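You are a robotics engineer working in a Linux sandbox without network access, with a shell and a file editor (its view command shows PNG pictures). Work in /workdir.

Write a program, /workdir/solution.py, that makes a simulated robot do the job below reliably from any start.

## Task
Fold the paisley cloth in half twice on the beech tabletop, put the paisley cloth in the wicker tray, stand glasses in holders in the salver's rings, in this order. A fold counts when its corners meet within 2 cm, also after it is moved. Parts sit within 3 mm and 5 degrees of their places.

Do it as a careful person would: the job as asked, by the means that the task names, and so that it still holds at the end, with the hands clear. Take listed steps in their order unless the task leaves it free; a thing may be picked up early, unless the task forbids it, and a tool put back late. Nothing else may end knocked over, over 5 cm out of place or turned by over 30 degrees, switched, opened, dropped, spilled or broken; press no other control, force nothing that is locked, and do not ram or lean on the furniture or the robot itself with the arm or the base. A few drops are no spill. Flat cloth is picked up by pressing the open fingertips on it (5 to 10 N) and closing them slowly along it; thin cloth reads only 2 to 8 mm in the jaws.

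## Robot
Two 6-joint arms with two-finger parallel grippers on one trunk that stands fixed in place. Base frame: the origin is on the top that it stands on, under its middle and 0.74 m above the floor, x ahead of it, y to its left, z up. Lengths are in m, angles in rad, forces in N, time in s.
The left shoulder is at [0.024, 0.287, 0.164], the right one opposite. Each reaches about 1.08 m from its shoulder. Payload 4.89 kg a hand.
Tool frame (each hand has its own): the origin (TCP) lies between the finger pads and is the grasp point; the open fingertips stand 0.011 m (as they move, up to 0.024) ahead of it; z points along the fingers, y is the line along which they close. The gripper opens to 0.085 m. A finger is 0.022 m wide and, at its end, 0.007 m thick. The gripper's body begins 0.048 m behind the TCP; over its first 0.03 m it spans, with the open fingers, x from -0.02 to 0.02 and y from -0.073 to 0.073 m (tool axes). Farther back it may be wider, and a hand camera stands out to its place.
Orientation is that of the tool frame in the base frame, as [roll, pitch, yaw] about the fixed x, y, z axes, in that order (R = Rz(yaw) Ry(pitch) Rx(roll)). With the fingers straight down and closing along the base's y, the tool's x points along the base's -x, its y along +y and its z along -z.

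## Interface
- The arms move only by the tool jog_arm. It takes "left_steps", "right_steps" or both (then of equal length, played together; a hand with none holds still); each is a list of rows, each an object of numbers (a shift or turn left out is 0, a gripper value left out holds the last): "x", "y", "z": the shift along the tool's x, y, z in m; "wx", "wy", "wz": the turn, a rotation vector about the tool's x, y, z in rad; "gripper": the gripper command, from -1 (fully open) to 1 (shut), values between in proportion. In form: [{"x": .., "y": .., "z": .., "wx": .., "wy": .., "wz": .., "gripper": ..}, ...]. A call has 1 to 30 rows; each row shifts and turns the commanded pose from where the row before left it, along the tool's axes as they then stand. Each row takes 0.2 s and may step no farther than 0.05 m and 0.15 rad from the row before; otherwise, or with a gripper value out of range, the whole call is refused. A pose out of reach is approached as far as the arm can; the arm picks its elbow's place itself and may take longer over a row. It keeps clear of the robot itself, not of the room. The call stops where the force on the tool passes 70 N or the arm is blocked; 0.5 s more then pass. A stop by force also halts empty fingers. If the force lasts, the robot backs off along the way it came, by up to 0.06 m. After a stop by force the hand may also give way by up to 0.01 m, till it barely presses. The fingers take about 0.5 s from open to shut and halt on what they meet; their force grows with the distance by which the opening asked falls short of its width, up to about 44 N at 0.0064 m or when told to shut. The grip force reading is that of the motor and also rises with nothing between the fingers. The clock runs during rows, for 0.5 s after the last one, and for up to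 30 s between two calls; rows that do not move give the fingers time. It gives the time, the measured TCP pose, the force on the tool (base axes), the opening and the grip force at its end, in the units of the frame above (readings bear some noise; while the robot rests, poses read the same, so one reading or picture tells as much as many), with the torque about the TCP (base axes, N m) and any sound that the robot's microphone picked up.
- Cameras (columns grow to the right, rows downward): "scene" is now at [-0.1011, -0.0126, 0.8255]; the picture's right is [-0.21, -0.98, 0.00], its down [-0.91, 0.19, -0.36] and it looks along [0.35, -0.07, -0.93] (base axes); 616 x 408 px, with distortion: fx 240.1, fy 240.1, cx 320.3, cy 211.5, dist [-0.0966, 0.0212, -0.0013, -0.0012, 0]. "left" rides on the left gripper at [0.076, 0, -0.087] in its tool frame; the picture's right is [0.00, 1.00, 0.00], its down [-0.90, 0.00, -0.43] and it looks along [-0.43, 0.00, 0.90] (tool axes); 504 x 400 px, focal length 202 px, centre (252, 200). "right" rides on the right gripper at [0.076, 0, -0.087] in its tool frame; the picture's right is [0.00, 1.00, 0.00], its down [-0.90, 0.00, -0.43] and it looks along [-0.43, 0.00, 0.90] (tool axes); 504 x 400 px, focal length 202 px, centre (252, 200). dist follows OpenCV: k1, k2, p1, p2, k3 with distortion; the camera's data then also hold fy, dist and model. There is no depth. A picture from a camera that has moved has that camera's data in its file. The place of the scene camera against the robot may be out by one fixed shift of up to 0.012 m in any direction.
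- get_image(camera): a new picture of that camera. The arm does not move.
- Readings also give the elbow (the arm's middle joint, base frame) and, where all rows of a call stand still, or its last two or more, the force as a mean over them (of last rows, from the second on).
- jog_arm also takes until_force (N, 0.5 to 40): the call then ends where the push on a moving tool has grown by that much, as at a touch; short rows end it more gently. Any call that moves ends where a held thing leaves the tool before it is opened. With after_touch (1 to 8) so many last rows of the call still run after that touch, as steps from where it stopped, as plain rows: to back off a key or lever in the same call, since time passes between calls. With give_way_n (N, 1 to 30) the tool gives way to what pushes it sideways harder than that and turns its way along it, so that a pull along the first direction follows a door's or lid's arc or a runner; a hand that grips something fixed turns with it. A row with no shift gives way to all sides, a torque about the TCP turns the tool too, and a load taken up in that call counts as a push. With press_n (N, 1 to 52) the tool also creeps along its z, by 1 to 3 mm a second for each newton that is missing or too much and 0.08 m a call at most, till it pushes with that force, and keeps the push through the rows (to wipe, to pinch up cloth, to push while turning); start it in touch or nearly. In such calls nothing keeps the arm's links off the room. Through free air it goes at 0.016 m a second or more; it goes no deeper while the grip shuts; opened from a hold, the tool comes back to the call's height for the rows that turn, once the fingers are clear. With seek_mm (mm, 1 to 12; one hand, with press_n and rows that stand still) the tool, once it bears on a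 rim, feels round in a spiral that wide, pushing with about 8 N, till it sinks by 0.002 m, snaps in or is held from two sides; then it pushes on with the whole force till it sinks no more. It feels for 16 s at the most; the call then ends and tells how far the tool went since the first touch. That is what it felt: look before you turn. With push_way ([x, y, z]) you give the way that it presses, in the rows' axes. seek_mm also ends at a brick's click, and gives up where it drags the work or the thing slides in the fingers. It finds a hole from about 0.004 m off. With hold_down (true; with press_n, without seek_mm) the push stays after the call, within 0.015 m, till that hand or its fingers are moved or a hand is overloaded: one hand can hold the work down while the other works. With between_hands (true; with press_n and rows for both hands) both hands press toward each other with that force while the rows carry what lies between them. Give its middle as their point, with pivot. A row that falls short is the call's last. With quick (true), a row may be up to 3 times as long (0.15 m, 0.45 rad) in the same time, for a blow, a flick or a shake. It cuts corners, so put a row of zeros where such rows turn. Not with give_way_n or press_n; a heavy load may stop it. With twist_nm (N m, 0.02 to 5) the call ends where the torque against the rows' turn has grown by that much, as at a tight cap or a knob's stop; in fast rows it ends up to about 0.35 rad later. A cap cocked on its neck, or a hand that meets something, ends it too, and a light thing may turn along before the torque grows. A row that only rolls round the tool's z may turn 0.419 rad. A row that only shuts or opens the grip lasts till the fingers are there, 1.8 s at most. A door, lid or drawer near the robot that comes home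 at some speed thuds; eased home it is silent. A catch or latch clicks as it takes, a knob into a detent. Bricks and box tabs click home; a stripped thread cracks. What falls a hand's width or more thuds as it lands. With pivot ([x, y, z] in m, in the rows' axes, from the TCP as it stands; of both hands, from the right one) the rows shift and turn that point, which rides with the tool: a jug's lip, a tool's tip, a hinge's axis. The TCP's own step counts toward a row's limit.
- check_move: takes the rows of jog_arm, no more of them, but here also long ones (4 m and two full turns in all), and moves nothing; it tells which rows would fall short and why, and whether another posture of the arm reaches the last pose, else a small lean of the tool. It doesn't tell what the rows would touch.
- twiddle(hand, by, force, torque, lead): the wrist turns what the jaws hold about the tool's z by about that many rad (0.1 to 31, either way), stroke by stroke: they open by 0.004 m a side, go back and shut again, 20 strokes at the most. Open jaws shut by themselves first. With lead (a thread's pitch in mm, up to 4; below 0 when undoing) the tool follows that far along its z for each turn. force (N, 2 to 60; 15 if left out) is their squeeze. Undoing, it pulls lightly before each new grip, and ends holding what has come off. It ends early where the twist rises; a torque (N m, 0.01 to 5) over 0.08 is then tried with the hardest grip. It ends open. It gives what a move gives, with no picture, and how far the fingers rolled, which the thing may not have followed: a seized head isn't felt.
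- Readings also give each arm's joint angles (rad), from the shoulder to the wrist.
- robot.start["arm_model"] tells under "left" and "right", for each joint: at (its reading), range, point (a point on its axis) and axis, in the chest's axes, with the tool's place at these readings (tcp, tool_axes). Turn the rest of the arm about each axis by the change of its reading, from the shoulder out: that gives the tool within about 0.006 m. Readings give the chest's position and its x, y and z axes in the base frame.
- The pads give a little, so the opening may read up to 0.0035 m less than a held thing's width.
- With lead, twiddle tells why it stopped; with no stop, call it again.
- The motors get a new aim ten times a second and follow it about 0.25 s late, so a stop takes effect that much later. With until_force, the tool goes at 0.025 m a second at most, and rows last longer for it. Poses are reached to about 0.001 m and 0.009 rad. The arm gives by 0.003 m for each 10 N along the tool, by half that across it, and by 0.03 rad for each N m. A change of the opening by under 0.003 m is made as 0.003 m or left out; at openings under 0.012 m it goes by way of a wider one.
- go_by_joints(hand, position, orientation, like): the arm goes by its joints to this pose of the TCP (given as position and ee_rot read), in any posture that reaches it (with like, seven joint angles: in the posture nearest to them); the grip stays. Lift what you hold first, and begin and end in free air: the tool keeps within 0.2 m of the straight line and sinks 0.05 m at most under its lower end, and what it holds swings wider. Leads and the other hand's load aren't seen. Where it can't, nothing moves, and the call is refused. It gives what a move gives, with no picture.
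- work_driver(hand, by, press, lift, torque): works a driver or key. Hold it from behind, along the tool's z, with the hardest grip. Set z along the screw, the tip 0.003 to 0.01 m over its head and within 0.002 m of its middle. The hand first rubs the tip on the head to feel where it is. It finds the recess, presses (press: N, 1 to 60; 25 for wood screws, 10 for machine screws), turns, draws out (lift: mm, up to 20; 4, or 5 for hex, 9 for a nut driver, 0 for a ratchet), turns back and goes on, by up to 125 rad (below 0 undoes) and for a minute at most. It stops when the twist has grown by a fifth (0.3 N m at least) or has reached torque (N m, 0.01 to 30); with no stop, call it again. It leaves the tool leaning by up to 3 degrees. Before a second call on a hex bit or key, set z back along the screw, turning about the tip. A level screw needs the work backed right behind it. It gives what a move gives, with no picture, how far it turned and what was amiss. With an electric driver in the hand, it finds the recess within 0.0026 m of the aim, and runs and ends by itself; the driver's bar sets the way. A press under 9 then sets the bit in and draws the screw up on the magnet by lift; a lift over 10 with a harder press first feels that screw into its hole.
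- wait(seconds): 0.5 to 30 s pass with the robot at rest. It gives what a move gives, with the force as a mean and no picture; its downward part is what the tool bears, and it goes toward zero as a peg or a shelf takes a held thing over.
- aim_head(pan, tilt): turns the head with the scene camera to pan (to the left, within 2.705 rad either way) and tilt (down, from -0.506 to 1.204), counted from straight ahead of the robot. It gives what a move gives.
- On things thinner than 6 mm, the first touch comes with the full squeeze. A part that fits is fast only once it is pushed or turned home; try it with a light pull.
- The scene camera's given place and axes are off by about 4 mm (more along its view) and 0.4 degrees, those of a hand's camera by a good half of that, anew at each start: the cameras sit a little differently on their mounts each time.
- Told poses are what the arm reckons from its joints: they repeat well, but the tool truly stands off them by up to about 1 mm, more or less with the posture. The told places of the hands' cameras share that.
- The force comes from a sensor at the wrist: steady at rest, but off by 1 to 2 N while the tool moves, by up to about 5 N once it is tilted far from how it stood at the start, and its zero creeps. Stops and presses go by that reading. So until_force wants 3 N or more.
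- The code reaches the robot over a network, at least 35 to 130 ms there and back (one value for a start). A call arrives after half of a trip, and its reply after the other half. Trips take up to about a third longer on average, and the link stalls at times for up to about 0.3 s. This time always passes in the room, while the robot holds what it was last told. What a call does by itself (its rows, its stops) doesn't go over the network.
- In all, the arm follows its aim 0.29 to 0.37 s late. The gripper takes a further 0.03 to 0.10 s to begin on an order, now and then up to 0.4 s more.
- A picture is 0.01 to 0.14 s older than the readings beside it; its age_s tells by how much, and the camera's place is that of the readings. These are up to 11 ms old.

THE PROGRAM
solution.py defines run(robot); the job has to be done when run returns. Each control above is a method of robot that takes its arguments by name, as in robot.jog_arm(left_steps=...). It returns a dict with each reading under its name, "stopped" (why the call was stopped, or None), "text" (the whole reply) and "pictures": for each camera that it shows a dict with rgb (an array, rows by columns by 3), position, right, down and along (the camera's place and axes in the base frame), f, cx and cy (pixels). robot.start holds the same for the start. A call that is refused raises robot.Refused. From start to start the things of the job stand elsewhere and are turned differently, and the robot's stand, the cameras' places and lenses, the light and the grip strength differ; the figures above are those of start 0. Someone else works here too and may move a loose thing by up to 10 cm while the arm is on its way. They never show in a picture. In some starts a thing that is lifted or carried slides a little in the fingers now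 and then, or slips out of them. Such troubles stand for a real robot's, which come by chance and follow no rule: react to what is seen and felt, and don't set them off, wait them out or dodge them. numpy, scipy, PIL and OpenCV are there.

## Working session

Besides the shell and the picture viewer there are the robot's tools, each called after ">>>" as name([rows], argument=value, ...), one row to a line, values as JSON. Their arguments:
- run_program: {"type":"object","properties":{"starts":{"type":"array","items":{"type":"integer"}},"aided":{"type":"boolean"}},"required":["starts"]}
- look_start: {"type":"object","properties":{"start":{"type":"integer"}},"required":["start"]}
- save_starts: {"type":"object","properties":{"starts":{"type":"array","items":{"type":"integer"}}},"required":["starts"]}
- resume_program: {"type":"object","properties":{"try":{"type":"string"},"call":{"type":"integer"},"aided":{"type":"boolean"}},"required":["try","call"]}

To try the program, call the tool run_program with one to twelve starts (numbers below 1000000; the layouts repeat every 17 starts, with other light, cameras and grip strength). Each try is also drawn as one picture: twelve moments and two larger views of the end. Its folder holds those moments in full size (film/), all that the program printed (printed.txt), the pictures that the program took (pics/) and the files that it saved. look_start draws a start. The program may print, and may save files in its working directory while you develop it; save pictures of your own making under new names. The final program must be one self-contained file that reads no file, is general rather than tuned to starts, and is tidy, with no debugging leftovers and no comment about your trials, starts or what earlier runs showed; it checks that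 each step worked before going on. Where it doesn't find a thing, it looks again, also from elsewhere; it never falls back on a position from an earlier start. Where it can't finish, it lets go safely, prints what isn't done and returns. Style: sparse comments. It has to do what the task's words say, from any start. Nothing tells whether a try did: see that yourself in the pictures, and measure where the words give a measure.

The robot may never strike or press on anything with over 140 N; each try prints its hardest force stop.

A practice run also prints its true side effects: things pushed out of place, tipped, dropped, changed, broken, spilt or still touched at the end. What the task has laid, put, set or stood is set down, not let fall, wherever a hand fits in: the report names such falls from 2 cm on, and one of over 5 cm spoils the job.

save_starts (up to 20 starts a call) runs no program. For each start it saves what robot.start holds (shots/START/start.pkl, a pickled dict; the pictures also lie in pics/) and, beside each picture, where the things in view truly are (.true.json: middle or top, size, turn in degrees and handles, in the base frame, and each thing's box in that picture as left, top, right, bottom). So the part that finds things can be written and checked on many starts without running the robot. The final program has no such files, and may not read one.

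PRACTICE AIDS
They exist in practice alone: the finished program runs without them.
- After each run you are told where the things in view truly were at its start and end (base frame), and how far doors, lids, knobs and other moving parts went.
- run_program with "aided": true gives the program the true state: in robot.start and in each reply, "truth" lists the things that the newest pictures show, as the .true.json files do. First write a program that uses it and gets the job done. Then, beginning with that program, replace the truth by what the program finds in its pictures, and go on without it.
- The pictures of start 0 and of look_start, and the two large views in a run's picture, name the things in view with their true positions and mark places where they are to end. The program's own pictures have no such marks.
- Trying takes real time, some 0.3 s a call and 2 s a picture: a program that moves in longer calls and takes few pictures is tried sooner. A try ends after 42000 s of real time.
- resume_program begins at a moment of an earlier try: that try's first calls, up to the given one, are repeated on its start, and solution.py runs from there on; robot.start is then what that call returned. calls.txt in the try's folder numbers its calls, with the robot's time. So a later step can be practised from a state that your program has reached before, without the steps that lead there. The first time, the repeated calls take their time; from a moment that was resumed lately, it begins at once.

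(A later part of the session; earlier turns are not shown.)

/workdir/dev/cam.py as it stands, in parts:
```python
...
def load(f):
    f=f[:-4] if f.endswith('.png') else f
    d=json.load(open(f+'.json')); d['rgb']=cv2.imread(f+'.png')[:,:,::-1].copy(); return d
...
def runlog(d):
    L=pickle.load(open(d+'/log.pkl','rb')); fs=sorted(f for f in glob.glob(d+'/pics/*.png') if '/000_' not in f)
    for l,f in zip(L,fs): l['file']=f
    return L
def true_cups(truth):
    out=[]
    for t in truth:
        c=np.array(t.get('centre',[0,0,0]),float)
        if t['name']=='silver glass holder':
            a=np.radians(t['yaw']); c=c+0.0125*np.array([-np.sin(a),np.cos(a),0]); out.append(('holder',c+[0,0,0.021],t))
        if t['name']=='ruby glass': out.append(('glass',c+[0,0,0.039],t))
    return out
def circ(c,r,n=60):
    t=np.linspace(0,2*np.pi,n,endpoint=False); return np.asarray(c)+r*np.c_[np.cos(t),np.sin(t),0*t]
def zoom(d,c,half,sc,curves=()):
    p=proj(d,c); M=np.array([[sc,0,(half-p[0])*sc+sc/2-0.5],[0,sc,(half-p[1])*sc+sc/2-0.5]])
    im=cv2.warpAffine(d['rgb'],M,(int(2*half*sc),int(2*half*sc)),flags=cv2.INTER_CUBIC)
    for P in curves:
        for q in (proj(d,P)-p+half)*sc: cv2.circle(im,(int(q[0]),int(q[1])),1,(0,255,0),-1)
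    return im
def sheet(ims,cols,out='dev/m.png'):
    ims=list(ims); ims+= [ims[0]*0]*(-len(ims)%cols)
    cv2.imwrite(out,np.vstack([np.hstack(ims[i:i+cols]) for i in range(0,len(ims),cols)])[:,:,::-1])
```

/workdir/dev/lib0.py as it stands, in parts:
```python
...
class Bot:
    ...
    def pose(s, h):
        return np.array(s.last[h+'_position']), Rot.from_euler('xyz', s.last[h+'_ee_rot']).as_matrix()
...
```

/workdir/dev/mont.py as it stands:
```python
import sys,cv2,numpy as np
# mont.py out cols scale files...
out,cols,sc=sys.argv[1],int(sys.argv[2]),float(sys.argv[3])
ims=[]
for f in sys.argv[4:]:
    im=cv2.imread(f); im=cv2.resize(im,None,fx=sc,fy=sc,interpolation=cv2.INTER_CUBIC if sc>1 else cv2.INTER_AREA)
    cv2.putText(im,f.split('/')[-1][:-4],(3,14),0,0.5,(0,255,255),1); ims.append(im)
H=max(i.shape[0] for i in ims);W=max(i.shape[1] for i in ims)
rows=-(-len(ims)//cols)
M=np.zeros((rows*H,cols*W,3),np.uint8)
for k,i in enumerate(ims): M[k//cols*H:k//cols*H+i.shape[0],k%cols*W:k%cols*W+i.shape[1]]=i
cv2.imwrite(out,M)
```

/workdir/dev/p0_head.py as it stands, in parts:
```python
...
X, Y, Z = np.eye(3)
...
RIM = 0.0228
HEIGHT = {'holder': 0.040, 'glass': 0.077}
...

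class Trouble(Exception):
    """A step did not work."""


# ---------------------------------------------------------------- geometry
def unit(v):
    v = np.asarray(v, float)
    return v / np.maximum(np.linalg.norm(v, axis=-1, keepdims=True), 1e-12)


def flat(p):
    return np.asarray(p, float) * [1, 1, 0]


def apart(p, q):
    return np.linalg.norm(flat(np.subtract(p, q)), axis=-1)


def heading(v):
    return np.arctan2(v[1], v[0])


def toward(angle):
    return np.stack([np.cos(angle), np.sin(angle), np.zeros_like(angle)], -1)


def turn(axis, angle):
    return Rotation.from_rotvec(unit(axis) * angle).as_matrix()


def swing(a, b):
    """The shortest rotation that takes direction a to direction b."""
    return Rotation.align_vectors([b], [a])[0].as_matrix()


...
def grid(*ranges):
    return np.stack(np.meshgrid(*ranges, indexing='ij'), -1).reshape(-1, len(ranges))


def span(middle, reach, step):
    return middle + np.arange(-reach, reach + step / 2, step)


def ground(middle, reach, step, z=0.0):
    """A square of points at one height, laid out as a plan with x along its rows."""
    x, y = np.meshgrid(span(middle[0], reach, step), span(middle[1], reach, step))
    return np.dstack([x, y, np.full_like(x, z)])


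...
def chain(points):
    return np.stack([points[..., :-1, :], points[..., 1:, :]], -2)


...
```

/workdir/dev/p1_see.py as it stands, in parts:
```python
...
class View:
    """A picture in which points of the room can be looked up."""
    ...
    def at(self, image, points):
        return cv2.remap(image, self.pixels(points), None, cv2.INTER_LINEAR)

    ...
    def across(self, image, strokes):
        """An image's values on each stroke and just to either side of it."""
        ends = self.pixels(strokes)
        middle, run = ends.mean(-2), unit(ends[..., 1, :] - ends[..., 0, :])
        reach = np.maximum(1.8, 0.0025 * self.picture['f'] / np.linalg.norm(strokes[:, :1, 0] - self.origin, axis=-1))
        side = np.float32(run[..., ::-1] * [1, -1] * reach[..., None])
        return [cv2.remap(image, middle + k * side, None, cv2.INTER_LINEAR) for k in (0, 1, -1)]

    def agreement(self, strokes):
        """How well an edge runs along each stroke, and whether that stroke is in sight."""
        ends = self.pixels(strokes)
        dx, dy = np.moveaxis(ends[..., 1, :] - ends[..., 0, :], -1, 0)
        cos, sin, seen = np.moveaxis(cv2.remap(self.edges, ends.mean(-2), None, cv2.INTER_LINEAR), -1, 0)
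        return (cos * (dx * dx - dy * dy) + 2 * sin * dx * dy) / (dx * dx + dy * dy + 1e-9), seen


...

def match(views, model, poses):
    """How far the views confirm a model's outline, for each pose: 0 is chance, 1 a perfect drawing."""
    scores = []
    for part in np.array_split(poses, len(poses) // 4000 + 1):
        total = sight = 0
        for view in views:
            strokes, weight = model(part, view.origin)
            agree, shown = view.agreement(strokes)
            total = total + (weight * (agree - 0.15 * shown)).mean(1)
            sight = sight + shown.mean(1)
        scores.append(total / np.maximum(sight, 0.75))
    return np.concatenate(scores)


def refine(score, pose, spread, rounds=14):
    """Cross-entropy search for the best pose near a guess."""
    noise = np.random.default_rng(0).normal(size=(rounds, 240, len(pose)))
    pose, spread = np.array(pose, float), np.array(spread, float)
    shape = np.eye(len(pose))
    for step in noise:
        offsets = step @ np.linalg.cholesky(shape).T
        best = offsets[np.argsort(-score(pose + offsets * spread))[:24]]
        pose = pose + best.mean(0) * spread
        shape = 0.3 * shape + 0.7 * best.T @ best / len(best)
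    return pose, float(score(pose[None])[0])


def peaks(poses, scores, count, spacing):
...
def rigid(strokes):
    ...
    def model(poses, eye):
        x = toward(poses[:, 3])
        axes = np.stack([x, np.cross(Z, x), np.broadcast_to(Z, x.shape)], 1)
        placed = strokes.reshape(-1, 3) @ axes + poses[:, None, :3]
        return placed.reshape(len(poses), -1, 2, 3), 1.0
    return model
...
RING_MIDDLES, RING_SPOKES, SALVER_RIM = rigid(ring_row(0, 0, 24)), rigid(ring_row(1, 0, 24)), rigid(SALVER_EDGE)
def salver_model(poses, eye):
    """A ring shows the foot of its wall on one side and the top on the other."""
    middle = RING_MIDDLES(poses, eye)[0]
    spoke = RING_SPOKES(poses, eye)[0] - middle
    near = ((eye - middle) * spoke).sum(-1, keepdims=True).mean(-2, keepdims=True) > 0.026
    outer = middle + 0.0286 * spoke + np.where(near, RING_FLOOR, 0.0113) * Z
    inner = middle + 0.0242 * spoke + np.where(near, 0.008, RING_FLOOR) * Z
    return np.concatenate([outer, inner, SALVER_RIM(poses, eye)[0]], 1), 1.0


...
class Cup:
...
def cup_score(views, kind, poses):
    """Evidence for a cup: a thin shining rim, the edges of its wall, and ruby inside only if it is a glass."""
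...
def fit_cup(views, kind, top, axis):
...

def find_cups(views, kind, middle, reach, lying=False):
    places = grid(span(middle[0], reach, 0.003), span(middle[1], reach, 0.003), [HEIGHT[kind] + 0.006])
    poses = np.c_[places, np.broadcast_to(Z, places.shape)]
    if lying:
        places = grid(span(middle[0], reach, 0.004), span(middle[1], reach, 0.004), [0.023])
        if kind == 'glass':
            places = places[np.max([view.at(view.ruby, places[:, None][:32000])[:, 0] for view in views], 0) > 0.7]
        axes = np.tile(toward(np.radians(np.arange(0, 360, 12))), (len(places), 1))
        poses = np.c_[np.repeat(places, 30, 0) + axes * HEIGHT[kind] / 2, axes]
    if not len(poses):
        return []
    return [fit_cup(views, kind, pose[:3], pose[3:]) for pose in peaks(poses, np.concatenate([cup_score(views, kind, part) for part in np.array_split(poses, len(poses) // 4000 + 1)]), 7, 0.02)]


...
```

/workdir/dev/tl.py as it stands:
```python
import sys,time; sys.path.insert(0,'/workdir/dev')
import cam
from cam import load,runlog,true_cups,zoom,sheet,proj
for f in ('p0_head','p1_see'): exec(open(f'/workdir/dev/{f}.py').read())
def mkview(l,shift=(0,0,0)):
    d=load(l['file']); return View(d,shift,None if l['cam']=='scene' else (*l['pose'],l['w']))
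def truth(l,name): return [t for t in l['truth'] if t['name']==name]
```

```bash
cd /workdir && python3 - <<'E'
s=open('dev/p1_see.py').read()
a=s.index('def find_cups(')
s=s[:a]+'''def find_cups(views, kind, middle, reach, lying=False, count=7):
    """Candidates for cups of one kind that stand, or lie, within reach of a point."""
    places = ground(middle, reach, 0.004, RIM) if lying else ground(middle, reach, 0.003, HEIGHT[kind] + 0.006)
    if lying and kind == 'glass':
        places = places[np.max([view.at(view.ruby, places) for view in views], 0) > 0.7]
    axes = toward(np.radians(np.arange(0, 360, 12))) if lying else Z[None]
    places, axes = np.broadcast_arrays(places.reshape(-1, 1, 3), axes)
    poses = np.dstack([places + lying * axes * HEIGHT[kind] / 2, axes]).reshape(-1, 6)
    if not len(poses):
        return []
    scores = in_parts(lambda part: cup_score(views, kind, part), poses)
    return [fit_cup(views, kind, pose[:3], pose[3:]) for pose in peaks(poses, scores, count, 0.02)]


def distinct(cups, least):
    kept = []
    for cup in sorted(cups, key=lambda c: -c.score):
        if cup.score > least and all(apart(cup.middle, other.middle) > 0.035 for other in kept):
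            kept.append(cup)
    return kept


def handle_line(cup, sides):
    return cup.top + HANDLE[:, :1] * sides[..., None, :] + HANDLE[:, 1:] * cup.axis


def find_handle(views, cup):
    sides = toward(np.radians(np.arange(0, 360, 3))) @ swing(Z, cup.axis).T
    strokes, score = chain(handle_line(cup, sides)), 0
    for view in views:
        agree, shown = view.agreement(strokes)
        here, one, other = view.across(view.grey, strokes)
        ridge = abs(2 * here - one - other) - abs(one - other)
        score = score + (agree + shown * np.tanh(ridge / 0.2)).mean(1)
    return sides[np.argmax(score)]


def fit_held(view, cup, axes):
    """Where a cup sits between the jaws; it can only have slid and rocked in their plane."""
    def poses(x):
        axis = np.cos(x[:, 3:]) * cup.axis + np.sin(x[:, 3:]) * np.cross(axes[:, 1], cup.axis)
        return np.c_[cup.top + x[:, :3] @ axes.T, axis]

    def score(x):
        return cup_score([view], cup.kind, poses(x)) - np.linalg.norm(x * [2, 10, 2, 0.2], axis=1)
    trials = grid(span(0, 0.016, 0.002), [0], span(0.006, 0.016, 0.002), span(0, 0.6, 0.1))
    best, found = refine(score, trials[np.argmax(score(trials))], [0.0015, 0.001, 0.0015, 0.06])
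    top, axis = np.split(poses(best[None])[0], 2)
    return replace(cup, top=top, axis=axis, score=found)


def camera_shift(views, middle):
    """The camera's offset on its mount that makes several views of a flat pattern agree."""
    plan = ground(middle, 0.08, 0.004, 0.001)
    plan = plan[np.min([view.at(view.clear, plan) for view in views], 0) > 0.99]

    def score(shifts):
        seen = np.array([view.at(view.grey, plan - (shifts @ view.axes)[:, None]) for view in views])
        return (unit(seen - seen.mean(-1, keepdims=True)).mean(0) ** 2).sum(-1)
    return refine(score, np.zeros(3), [0.003] * 3)


def table_edge(views, start, outward):
    """A point of the nearest strong straight edge beyond start, its outward normal and its contrast."""
    def score(lines):
        normal = toward(heading(outward) + lines[:, 1:])
        points = start + lines[:, :1, None] * normal + span(0, 0.13, 0.01)[:, None] * np.cross(Z, normal)
        contrast = []
        for view in views:
            inside, outside = (np.log(view.at(view.rgb, points + k * normal) + 25) for k in (-0.003, 0.003))
            bare = 1 - np.max([view.at(view.dyed, points + k * normal) for k in (-0.003, 0.003)], 0)
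            contrast.append((bare * view.at(view.clear, points) * np.tanh(np.linalg.norm(inside - outside, axis=-1))).mean(1))
        return np.min(contrast, 0)
    lines = grid(span(0.1, 0.12, 0.002), span(0, 0.35, 0.0125))
    (offset, angle), contrast = refine(score, lines[np.argmax(score(lines))], [0.001, 0.01], 6)
    normal = toward(heading(outward) + angle)
    return start + offset * normal, normal, contrast


def cloth_print(view, middle, reach):
    """Points of the cloth's starred border, and of the cream field of its top layer."""
    plan = ground(middle, reach, 0.001, 0.003)
    dyed = np.uint8(view.at(view.dyed, plan) > 0.5)
    dyed = cv2.morphologyEx(cv2.morphologyEx(dyed, cv2.MORPH_CLOSE, np.ones((3, 3))), cv2.MORPH_OPEN, np.ones((3, 3)))
    contours, tree = cv2.findContours(dyed, cv2.RETR_CCOMP, cv2.CHAIN_APPROX_NONE)
    stars = [parent for contour, (*_, parent) in zip(contours, tree[0] if contours else [])
             if parent >= 0 and 60 < cv2.contourArea(contour) < 350]
    bands = [contours[k] for k in set(stars) if stars.count(k) > 1]
    if not bands:
        raise Trouble('the cloth is not where it was')
    border = np.concatenate(bands)
    inside = cv2.fillConvexPoly(np.zeros_like(dyed), cv2.convexHull(border), 1) & (1 - dyed)
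    inside = cv2.morphologyEx(inside & (view.at(view.clear, plan) > 0.99), cv2.MORPH_OPEN, np.ones((3, 3)))
    _, labels, stats, _ = cv2.connectedComponentsWithStats(inside, connectivity=4)
    field = plan[labels == 1 + np.argmax(stats[1:, cv2.CC_STAT_AREA])]
    return flat(plan[border[:, 0, 1], border[:, 0, 0]]), flat(field)
'''
a=s.index('def match('); b=s.index('def refine(')
s=s[:a]+'''def in_parts(score, poses):
    return np.concatenate([score(part) for part in np.array_split(poses, len(poses) // 4000 + 1)])


def match(views, model, poses):
    """How far the views confirm a model's outline, for each pose: 0 is chance, 1 a perfect drawing."""
    total = sight = 0
    for view in views:
        agree, shown = view.agreement(model(poses, view.origin))
        total, sight = total + (agree - 0.15 * shown).mean(1), sight + shown.mean(1)
    return total / np.maximum(sight, 0.75)


'''+s[b:]
s=s.replace("return placed.reshape(len(poses), -1, 2, 3), 1.0","return placed.reshape(len(poses), -1, 2, 3)")
s=s.replace("RING_MIDDLES(poses, eye)[0]","RING_MIDDLES(poses, eye)").replace("RING_SPOKES(poses, eye)[0]","RING_SPOKES(poses, eye)").replace("SALVER_RIM(poses, eye)[0]], 1), 1.0","SALVER_RIM(poses, eye)], 1)")
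open('dev/p1_see.py','w').write(s)
h=open('dev/p0_head.py').read()
h=h.replace("\n\n\nclass Trouble","\nHANDLE = np.array([(26, -3), (30, -2), (34, -1), (38, -2), (42, -3), (45, -7), (46, -12), (45, -17), (42, -22),\n                   (38, -26), (33, -28)]) / 1000\n\n\nclass Trouble")
open('dev/p0_head.py','w').write(h)
E
cat > dev/t9.py <<'E'
from tl import *
import pickle
SH=pickle.load(open('dev/sh012.pkl','rb'))
for s in (0,1,2,4,8,10,11,12,13):
    L={l['tag']:l for l in runlog(f'runs/012_start{s}')}
    vs=[mkview(L[t],SH[s]) for t in ('over0','over1')]
    o=[]
    for k,p,t in true_cups(L['scene']['truth']):
        if k!='holder': continue
        c=max(find_cups(vs,k,p,0.015,count=2),key=lambda c:c.score); d=find_handle(vs,c)
        o.append('%.0f'%((np.degrees(heading(d))-t['yaw']+90+180)%360-180))
    print(s,'handle',o,end=' ')
    for tag in L:
        if tag.endswith('hover'):
            l=L[tag]; kind='holder' if tag[0]=='h' else 'glass'; P,R=l['pose']
            k,p,t=min([x for x in true_cups(l['truth']) if x[0]==kind],key=lambda x:np.linalg.norm(x[1]-P))
            if kind=='holder': p=p-0.002*Z
            c=fit_held(mkview(l,SH[s]),Cup(kind,p+0.004*R[:,0]-0.006*R[:,2],turn(R[:,1],0.2)@Z,1),R)
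            print(f"{kind[0]}{c.score:.2f}({','.join(map(str,np.round(1000*(c.top-p)@R).astype(int)))};{c.tilt:.0f}/{t['tilt']})",end=' ')
    print()
E
python3 dev/t9.py
```

```text
0 handle ['-3', '-3', '0'] h0.86(-4,1,3;2/0) g1.14(-1,1,0;1/0) h0.70(5,1,-5;4/0) g1.26(-1,2,1;1/1) 
1 handle ['-0', '0', '3'] h0.64(-3,-1,5;6/0) g-0.16(4,0,-6;11/0) h0.64(-3,-1,4;4/1) g1.05(-2,-2,2;3/1) h0.60(-3,0,5;5/1) g1.07(-5,0,7;9/1) 
2 handle ['-3', '0', '-3'] 
4 handle ['0', '0', '-0'] 
8 handle ['-3', '0', '0'] h0.56(-1,0,3;3/0) g1.05(1,-1,-1;0/1) h0.47(-10,0,7;9/0) g1.14(0,-1,-1;0/1) 
10 handle ['-2', '-2', '-4'] h0.85(-6,-2,6;7/1) g1.17(-2,-1,2;0/0) h0.88(-3,-2,3;2/1) g1.15(0,-2,0;0/1) 
11 handle ['-3', '0', '-0'] h0.67(-5,-1,4;4/0) g1.05(-2,0,0;2/1) h0.68(3,0,-5;6/0) g1.24(-3,-1,1;1/1) 
12 handle ['0', '0', '-0'] h0.37(-7,1,3;11/0) g1.12(1,0,-1;0/0) h0.40(-6,1,9;8/0) g1.02(-3,0,4;4/1) h0.50(0,1,5;5/0) 
13 handle ['-2', '1', '1'] h0.76(1,0,1;0/0) g1.08(0,-1,1;0/0) h0.73(-1,0,2;1/0) g1.09(0,0,0;0/1) h0.71(0,0,1;1/0) g1.12(0,0,1;0/0) 
```

```bash
cd /workdir
cat > dev/t10.py <<'E'
from tl import *
import pickle
SH=pickle.load(open('dev/sh012.pkl','rb')); ims=[]
for s,tags in ((0,'h0 h1'),(1,'h0 g0'),(8,'h1 g1'),(12,'h0 h1'),(13,'h0 g0')):
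    L={l['tag']:l for l in runlog(f'runs/012_start{s}')}
    for tag in tags.split():
        if tag+'hover' not in L: continue
        l=L[tag+'hover']; kind='holder' if tag[0]=='h' else 'glass'; P,R=l['pose']; v=mkview(l,SH[s])
        k,p,t=min([x for x in true_cups(l['truth']) if x[0]==kind],key=lambda x:np.linalg.norm(x[1]-P))
        if kind=='holder': p=p-0.002*Z
        d=dict(v.picture,position=v.origin)
        ims.append(zoom(d,p-0.012*Z,65,3,[cam.circ(p,RIM,24)]))
sheet(ims,5)
E
python3 dev/t10.py
```

```text
(no output)
```

View /workdir/dev/m.png

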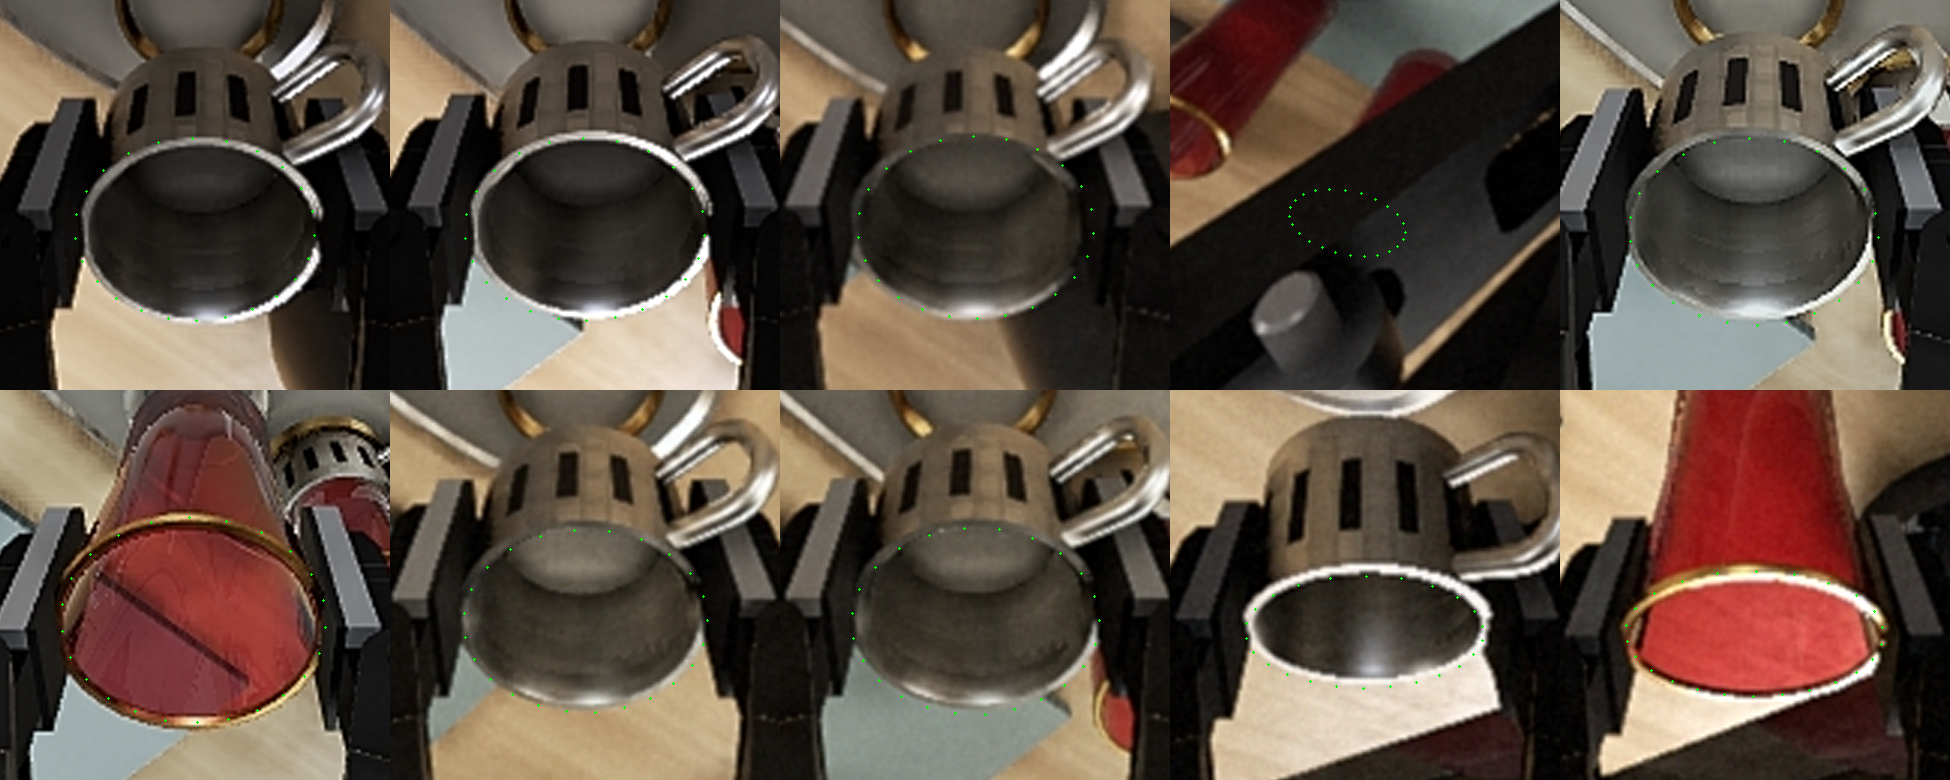

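```bash
cd /workdir && cat > dev/t9.py <<'E'
from tl import *
import pickle
SH=pickle.load(open('dev/sh012.pkl','rb'))
D=[]
for s in (0,1,8,10,11,12,13):
    L={l['tag']:l for l in runlog(f'runs/012_start{s}')}
    for tag in L:
        if tag.endswith('hover') and L[tag]['w']>0.04:
            l=L[tag]; kind='holder' if tag[0]=='h' else 'glass'; P,R=l['pose']
            k,p,t=min([x for x in true_cups(l['truth']) if x[0]==kind],key=lambda x:np.linalg.norm(x[1]-P))
            if kind=='holder': p=p-0.002*Z
            D.append((s,kind,p,R,View(load(l['file']),SH[s]),mkview(l,SH[s])))
for RIM in (0.0228,0.0222,0.0217):
  for m in (0,1):
    for K in ('holder','glass'):
        E=[]
        for s,kind,p,R,*vs in D:
            if kind!=K: continue
            c=fit_held(vs[m],Cup(kind,p+0.002*R[:,0]-0.006*R[:,2],turn(R[:,1],0.1)@Z,1),R)
            T=Cup(kind,p,Z,0)
            E.append([*(1000*(c.top-p)@R)[[0,2]],*(1000*(c.foot-T.foot)@R)[[0,1]],c.tilt,c.score])
        print(RIM,m,K,np.round(np.mean(E,0),1),np.round(np.std(E,0),1))
E
python3 dev/t9.py
```

```text
0.0228 0 holder [-1.9  2.5 -2.9 -0.3  3.   0.8] [2.1 1.8 3.2 0.9 2.4 0.2]
0.0228 0 glass [-0.4  0.2 -0.1 -0.2  1.   1.2] [1.1 0.7 1.8 1.  0.7 0.1]
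0.0228 1 holder [-2.3  3.2 -3.7 -0.1  4.3  0.7] [3.4 3.5 5.  1.  2.3 0.1]
0.0228 1 glass [-1.2  1.  -2.1 -0.5  1.6  1.1] [1.7 2.  4.7 1.  2.2 0.1]
0.0222 0 holder [-1.9  2.5 -2.9 -0.3  3.   0.8] [2.1 1.8 3.2 0.9 2.4 0.2]
0.0222 0 glass [-0.4  0.2 -0.1 -0.2  1.   1.2] [1.1 0.7 1.8 1.  0.7 0.1]
0.0222 1 holder [-2.3  3.2 -3.7 -0.1  4.3  0.7] [3.4 3.5 5.  1.  2.3 0.1]
0.0222 1 glass [-1.2  1.  -2.1 -0.5  1.6  1.1] [1.7 2.  4.7 1.  2.2 0.1]
0.0217 0 holder [-1.9  2.5 -2.9 -0.3  3.   0.8] [2.1 1.8 3.2 0.9 2.4 0.2]
0.0217 0 glass [-0.4  0.2 -0.1 -0.2  1.   1.2] [1.1 0.7 1.8 1.  0.7 0.1]
0.0217 1 holder [-2.3  3.2 -3.7 -0.1  4.3  0.7] [3.4 3.5 5.  1.  2.3 0.1]
0.0217 1 glass [-1.2  1.  -2.1 -0.5  1.6  1.1] [1.7 2.  4.7 1.  2.2 0.1]
```

```bash
cd /workdir && python3 - <<'E'
s=open('dev/t9.py').read()
s=s[:s.index('for RIM in')]+'''import tl
for rim,H,pr in ((0.0228,.040,[.0235]*6),(0.0222,.040,[.0235]*6),(0.0222,.040,[.0225]*6),(0.0222,.039,[.0225]*5+[.022]),(0.0222,.038,[.0225]*6),(0.0217,.040,[.022]*6),(0.0222,.042,[.0225]*5+[.0215])):
    tl.RIM=rim; HEIGHT['holder']=H; PROFILE['holder']=pr
    for K in ('holder','glass')[:1+(pr[0]==.0235)]:
        E=[]
        for s,kind,p,R,*vs in D:
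            if kind!=K: continue
            c=fit_held(vs[0],Cup(kind,p+0.002*R[:,0]-0.006*R[:,2],turn(R[:,1],0.1)@Z,1),R)
            T=Cup(kind,p,Z,0)
            E.append([*(1000*(c.top-p)@R)[[0,2]],*(1000*(c.foot-T.foot)@R)[[0,1]],c.tilt,10*c.score])
        print(rim,H,pr[0],K,np.round(np.mean(E,0),1),np.round(np.std(E,0),1))
'''
open('dev/t9.py','w').write(s)
E
python3 dev/t9.py
```

```text
0.0228 0.04 0.0235 holder [-1.9  2.5 -2.9 -0.3  3.   8. ] [2.1 1.8 3.2 0.9 2.4 1.7]
0.0228 0.04 0.0235 glass [-0.4  0.2 -0.1 -0.2  1.  11.6] [1.1 0.7 1.8 1.  0.7 0.6]
0.0222 0.04 0.0235 holder [-0.7  1.4 -2.4 -0.1  3.9  7.5] [2.9 2.7 4.3 0.8 2.5 1.7]
0.0222 0.04 0.0235 glass [ 1.2 -1.6  0.4 -0.2  0.9 11.6] [1.2 0.7 1.8 0.9 1.1 0.6]
0.0222 0.04 0.0225 holder [ 0.3  0.3 -0.8 -0.2  3.   8. ] [2.1 1.7 3.  0.9 2.4 1.7]
0.0222 0.039 0.0225 holder [ 0.6 -0.4  0.5 -0.3  2.9  8. ] [2.1 1.6 3.2 0.9 3.1 1.8]
0.0222 0.038 0.0225 holder [ 0.6 -0.4  0.5 -0.3  3.   8. ] [2.1 1.7 3.2 0.9 3.1 1.8]
0.0217 0.04 0.022 holder [ 1.9 -1.4  0.6 -0.2  3.2  8. ] [2.1 1.7 2.9 0.9 2.3 1.7]
0.0222 0.042 0.0225 holder [ 0.3  0.3 -0.9 -0.3  2.9  8. ] [1.7 1.1 2.2 1.  2.2 1.7]
```

```bash
cd /workdir && for s in 4 5 6 7 13; do echo "== $s"; grep -E "^(fold1|slid|clamped|fold2|tray|SHORT|STOP)" runs/010_start$s/printed.txt | cut -c1-110; done; cat runs/010_start3/calls.txt | cut -c1-110 | tail -8; python3 dev/mont.py dev/m.png 3 0.85 $(for s in 0 2 4 8 11 13; do ls runs/012_start$s/pics/*_scene.png | tail -1; done)
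```

```text
== 4
fold1 407 -387 17|396 -387 1|427 14 1|435 5 12
slid 408 -474 17|397 -474 -2|404 -72 1|413 -81 12
clamped 411 -476 14|396 -477 3|404 -74 1|412 -83 12
SHORT right 0.0093  , tilt: [-0.319, 1.197]
SHORT right 0.0778  , tilt: [-0.319, 1.197]
fold2 424 -76 1|408 -76 6|404 -74 1|415 -83 1
slid 379 -481 -5|378 -467 4|381 -463 -1|372 -474 -3
clamped 376 -486 6|377 -470 10|380 -467 0|372 -477 5
tray 484 -367 8|504 -368 11|494 -361 6|490 -360 7
== 5
fold1 478 -371 14|470 -370 1|428 30 1|434 21 15
slid 467 -470 6|455 -468 -2|454 -65 1|460 -75 15
clamped 468 -470 12|455 -468 6|454 -65 1|460 -75 15
fold2 464 -62 1|450 -66 5|454 -65 1|463 -74 2
slid 453 -470 -2|445 -459 4|450 -460 0|441 -471 -1
clamped 453 -475 7|444 -464 8|450 -464 0|441 -474 7
tray 549 -379 6|561 -373 11|547 -368 6|544 -366 7
== 6
fold1 434 -371 11|425 -371 1|400 30 1|408 21 10
slid 437 -477 -11|424 -474 -14|423 -76 1|431 -86 10
clamped 435 -479 25|426 -474 5|423 -79 1|431 -90 10
SHORT right 0.0692  , tilt: [-0.323, 1.192]
fold2 429 -66 1|424 -77 6|423 -79 1|433 -89 2
slid 457 -455 0|442 -456 7|445 -451 1|438 -463 2
clamped 457 -458 1|442 -457 16|445 -455 1|437 -465 7
tray 539 -358 6|541 -344 12|531 -337 6|528 -336 7
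== 7
fold1 438 -367 11|425 -370 1|416 33 1|419 28 13
slid 439 -469 6|425 -470 -2|428 -67 1|431 -72 12
clamped 440 -470 7|424 -472 1|428 -69 1|431 -74 13
SHORT right 0.0136  , tilt: [-0.281, 1.197]
SHORT right 0.0762  , tilt: [-0.281, 1.197]
fold2 433 -71 2|420 -74 11|428 -69 1|435 -74 1
slid 412 -472 -4|405 -462 6|415 -465 -4|410 -471 -5
clamped 409 -476 6|404 -464 13|414 -470 0|409 -475 4
tray 503 -318 7|521 -319 11|516 -322 6|502 -317 6
== 13
fold1 537 -373 9|525 -373 1|489 28 1|495 20 15
slid 525 -474 -2|513 -472 -5|514 -70 1|519 -79 15
SHORT right 0.1102  , tilt: [0.454, 1.211]
SHORT right 0.0052  , tilt: [0.454, 1.211]
clamped 527 -466 -5|514 -460 -9|514 -70 1|519 -79 15
SHORT right 0.0063  , tilt: [0.454, 1.211]
fold2 527 -470 -3|513 -468 -5|514 -70 1|519 -79 15
slid 390 -472 -110|378 -450 -96|563 -209 1|563 -221 22
SHORT right 0.0054  , tilt: [0.454, 1.211]
clamped 412 -449 -76|402 -438 -62|563 -209 1|563 -221 22
tray 668 -305 9|694 -238 9|570 -216 8|661 -313 6
28 61.1 s get_image
29 62.7 s jog_arm
30 62.8 s get_image
31 69.3 s jog_arm
32 69.4 s get_image
33 72.5 s jog_arm
34 75.1 s jog_arm
35 75.2 s get_image
```

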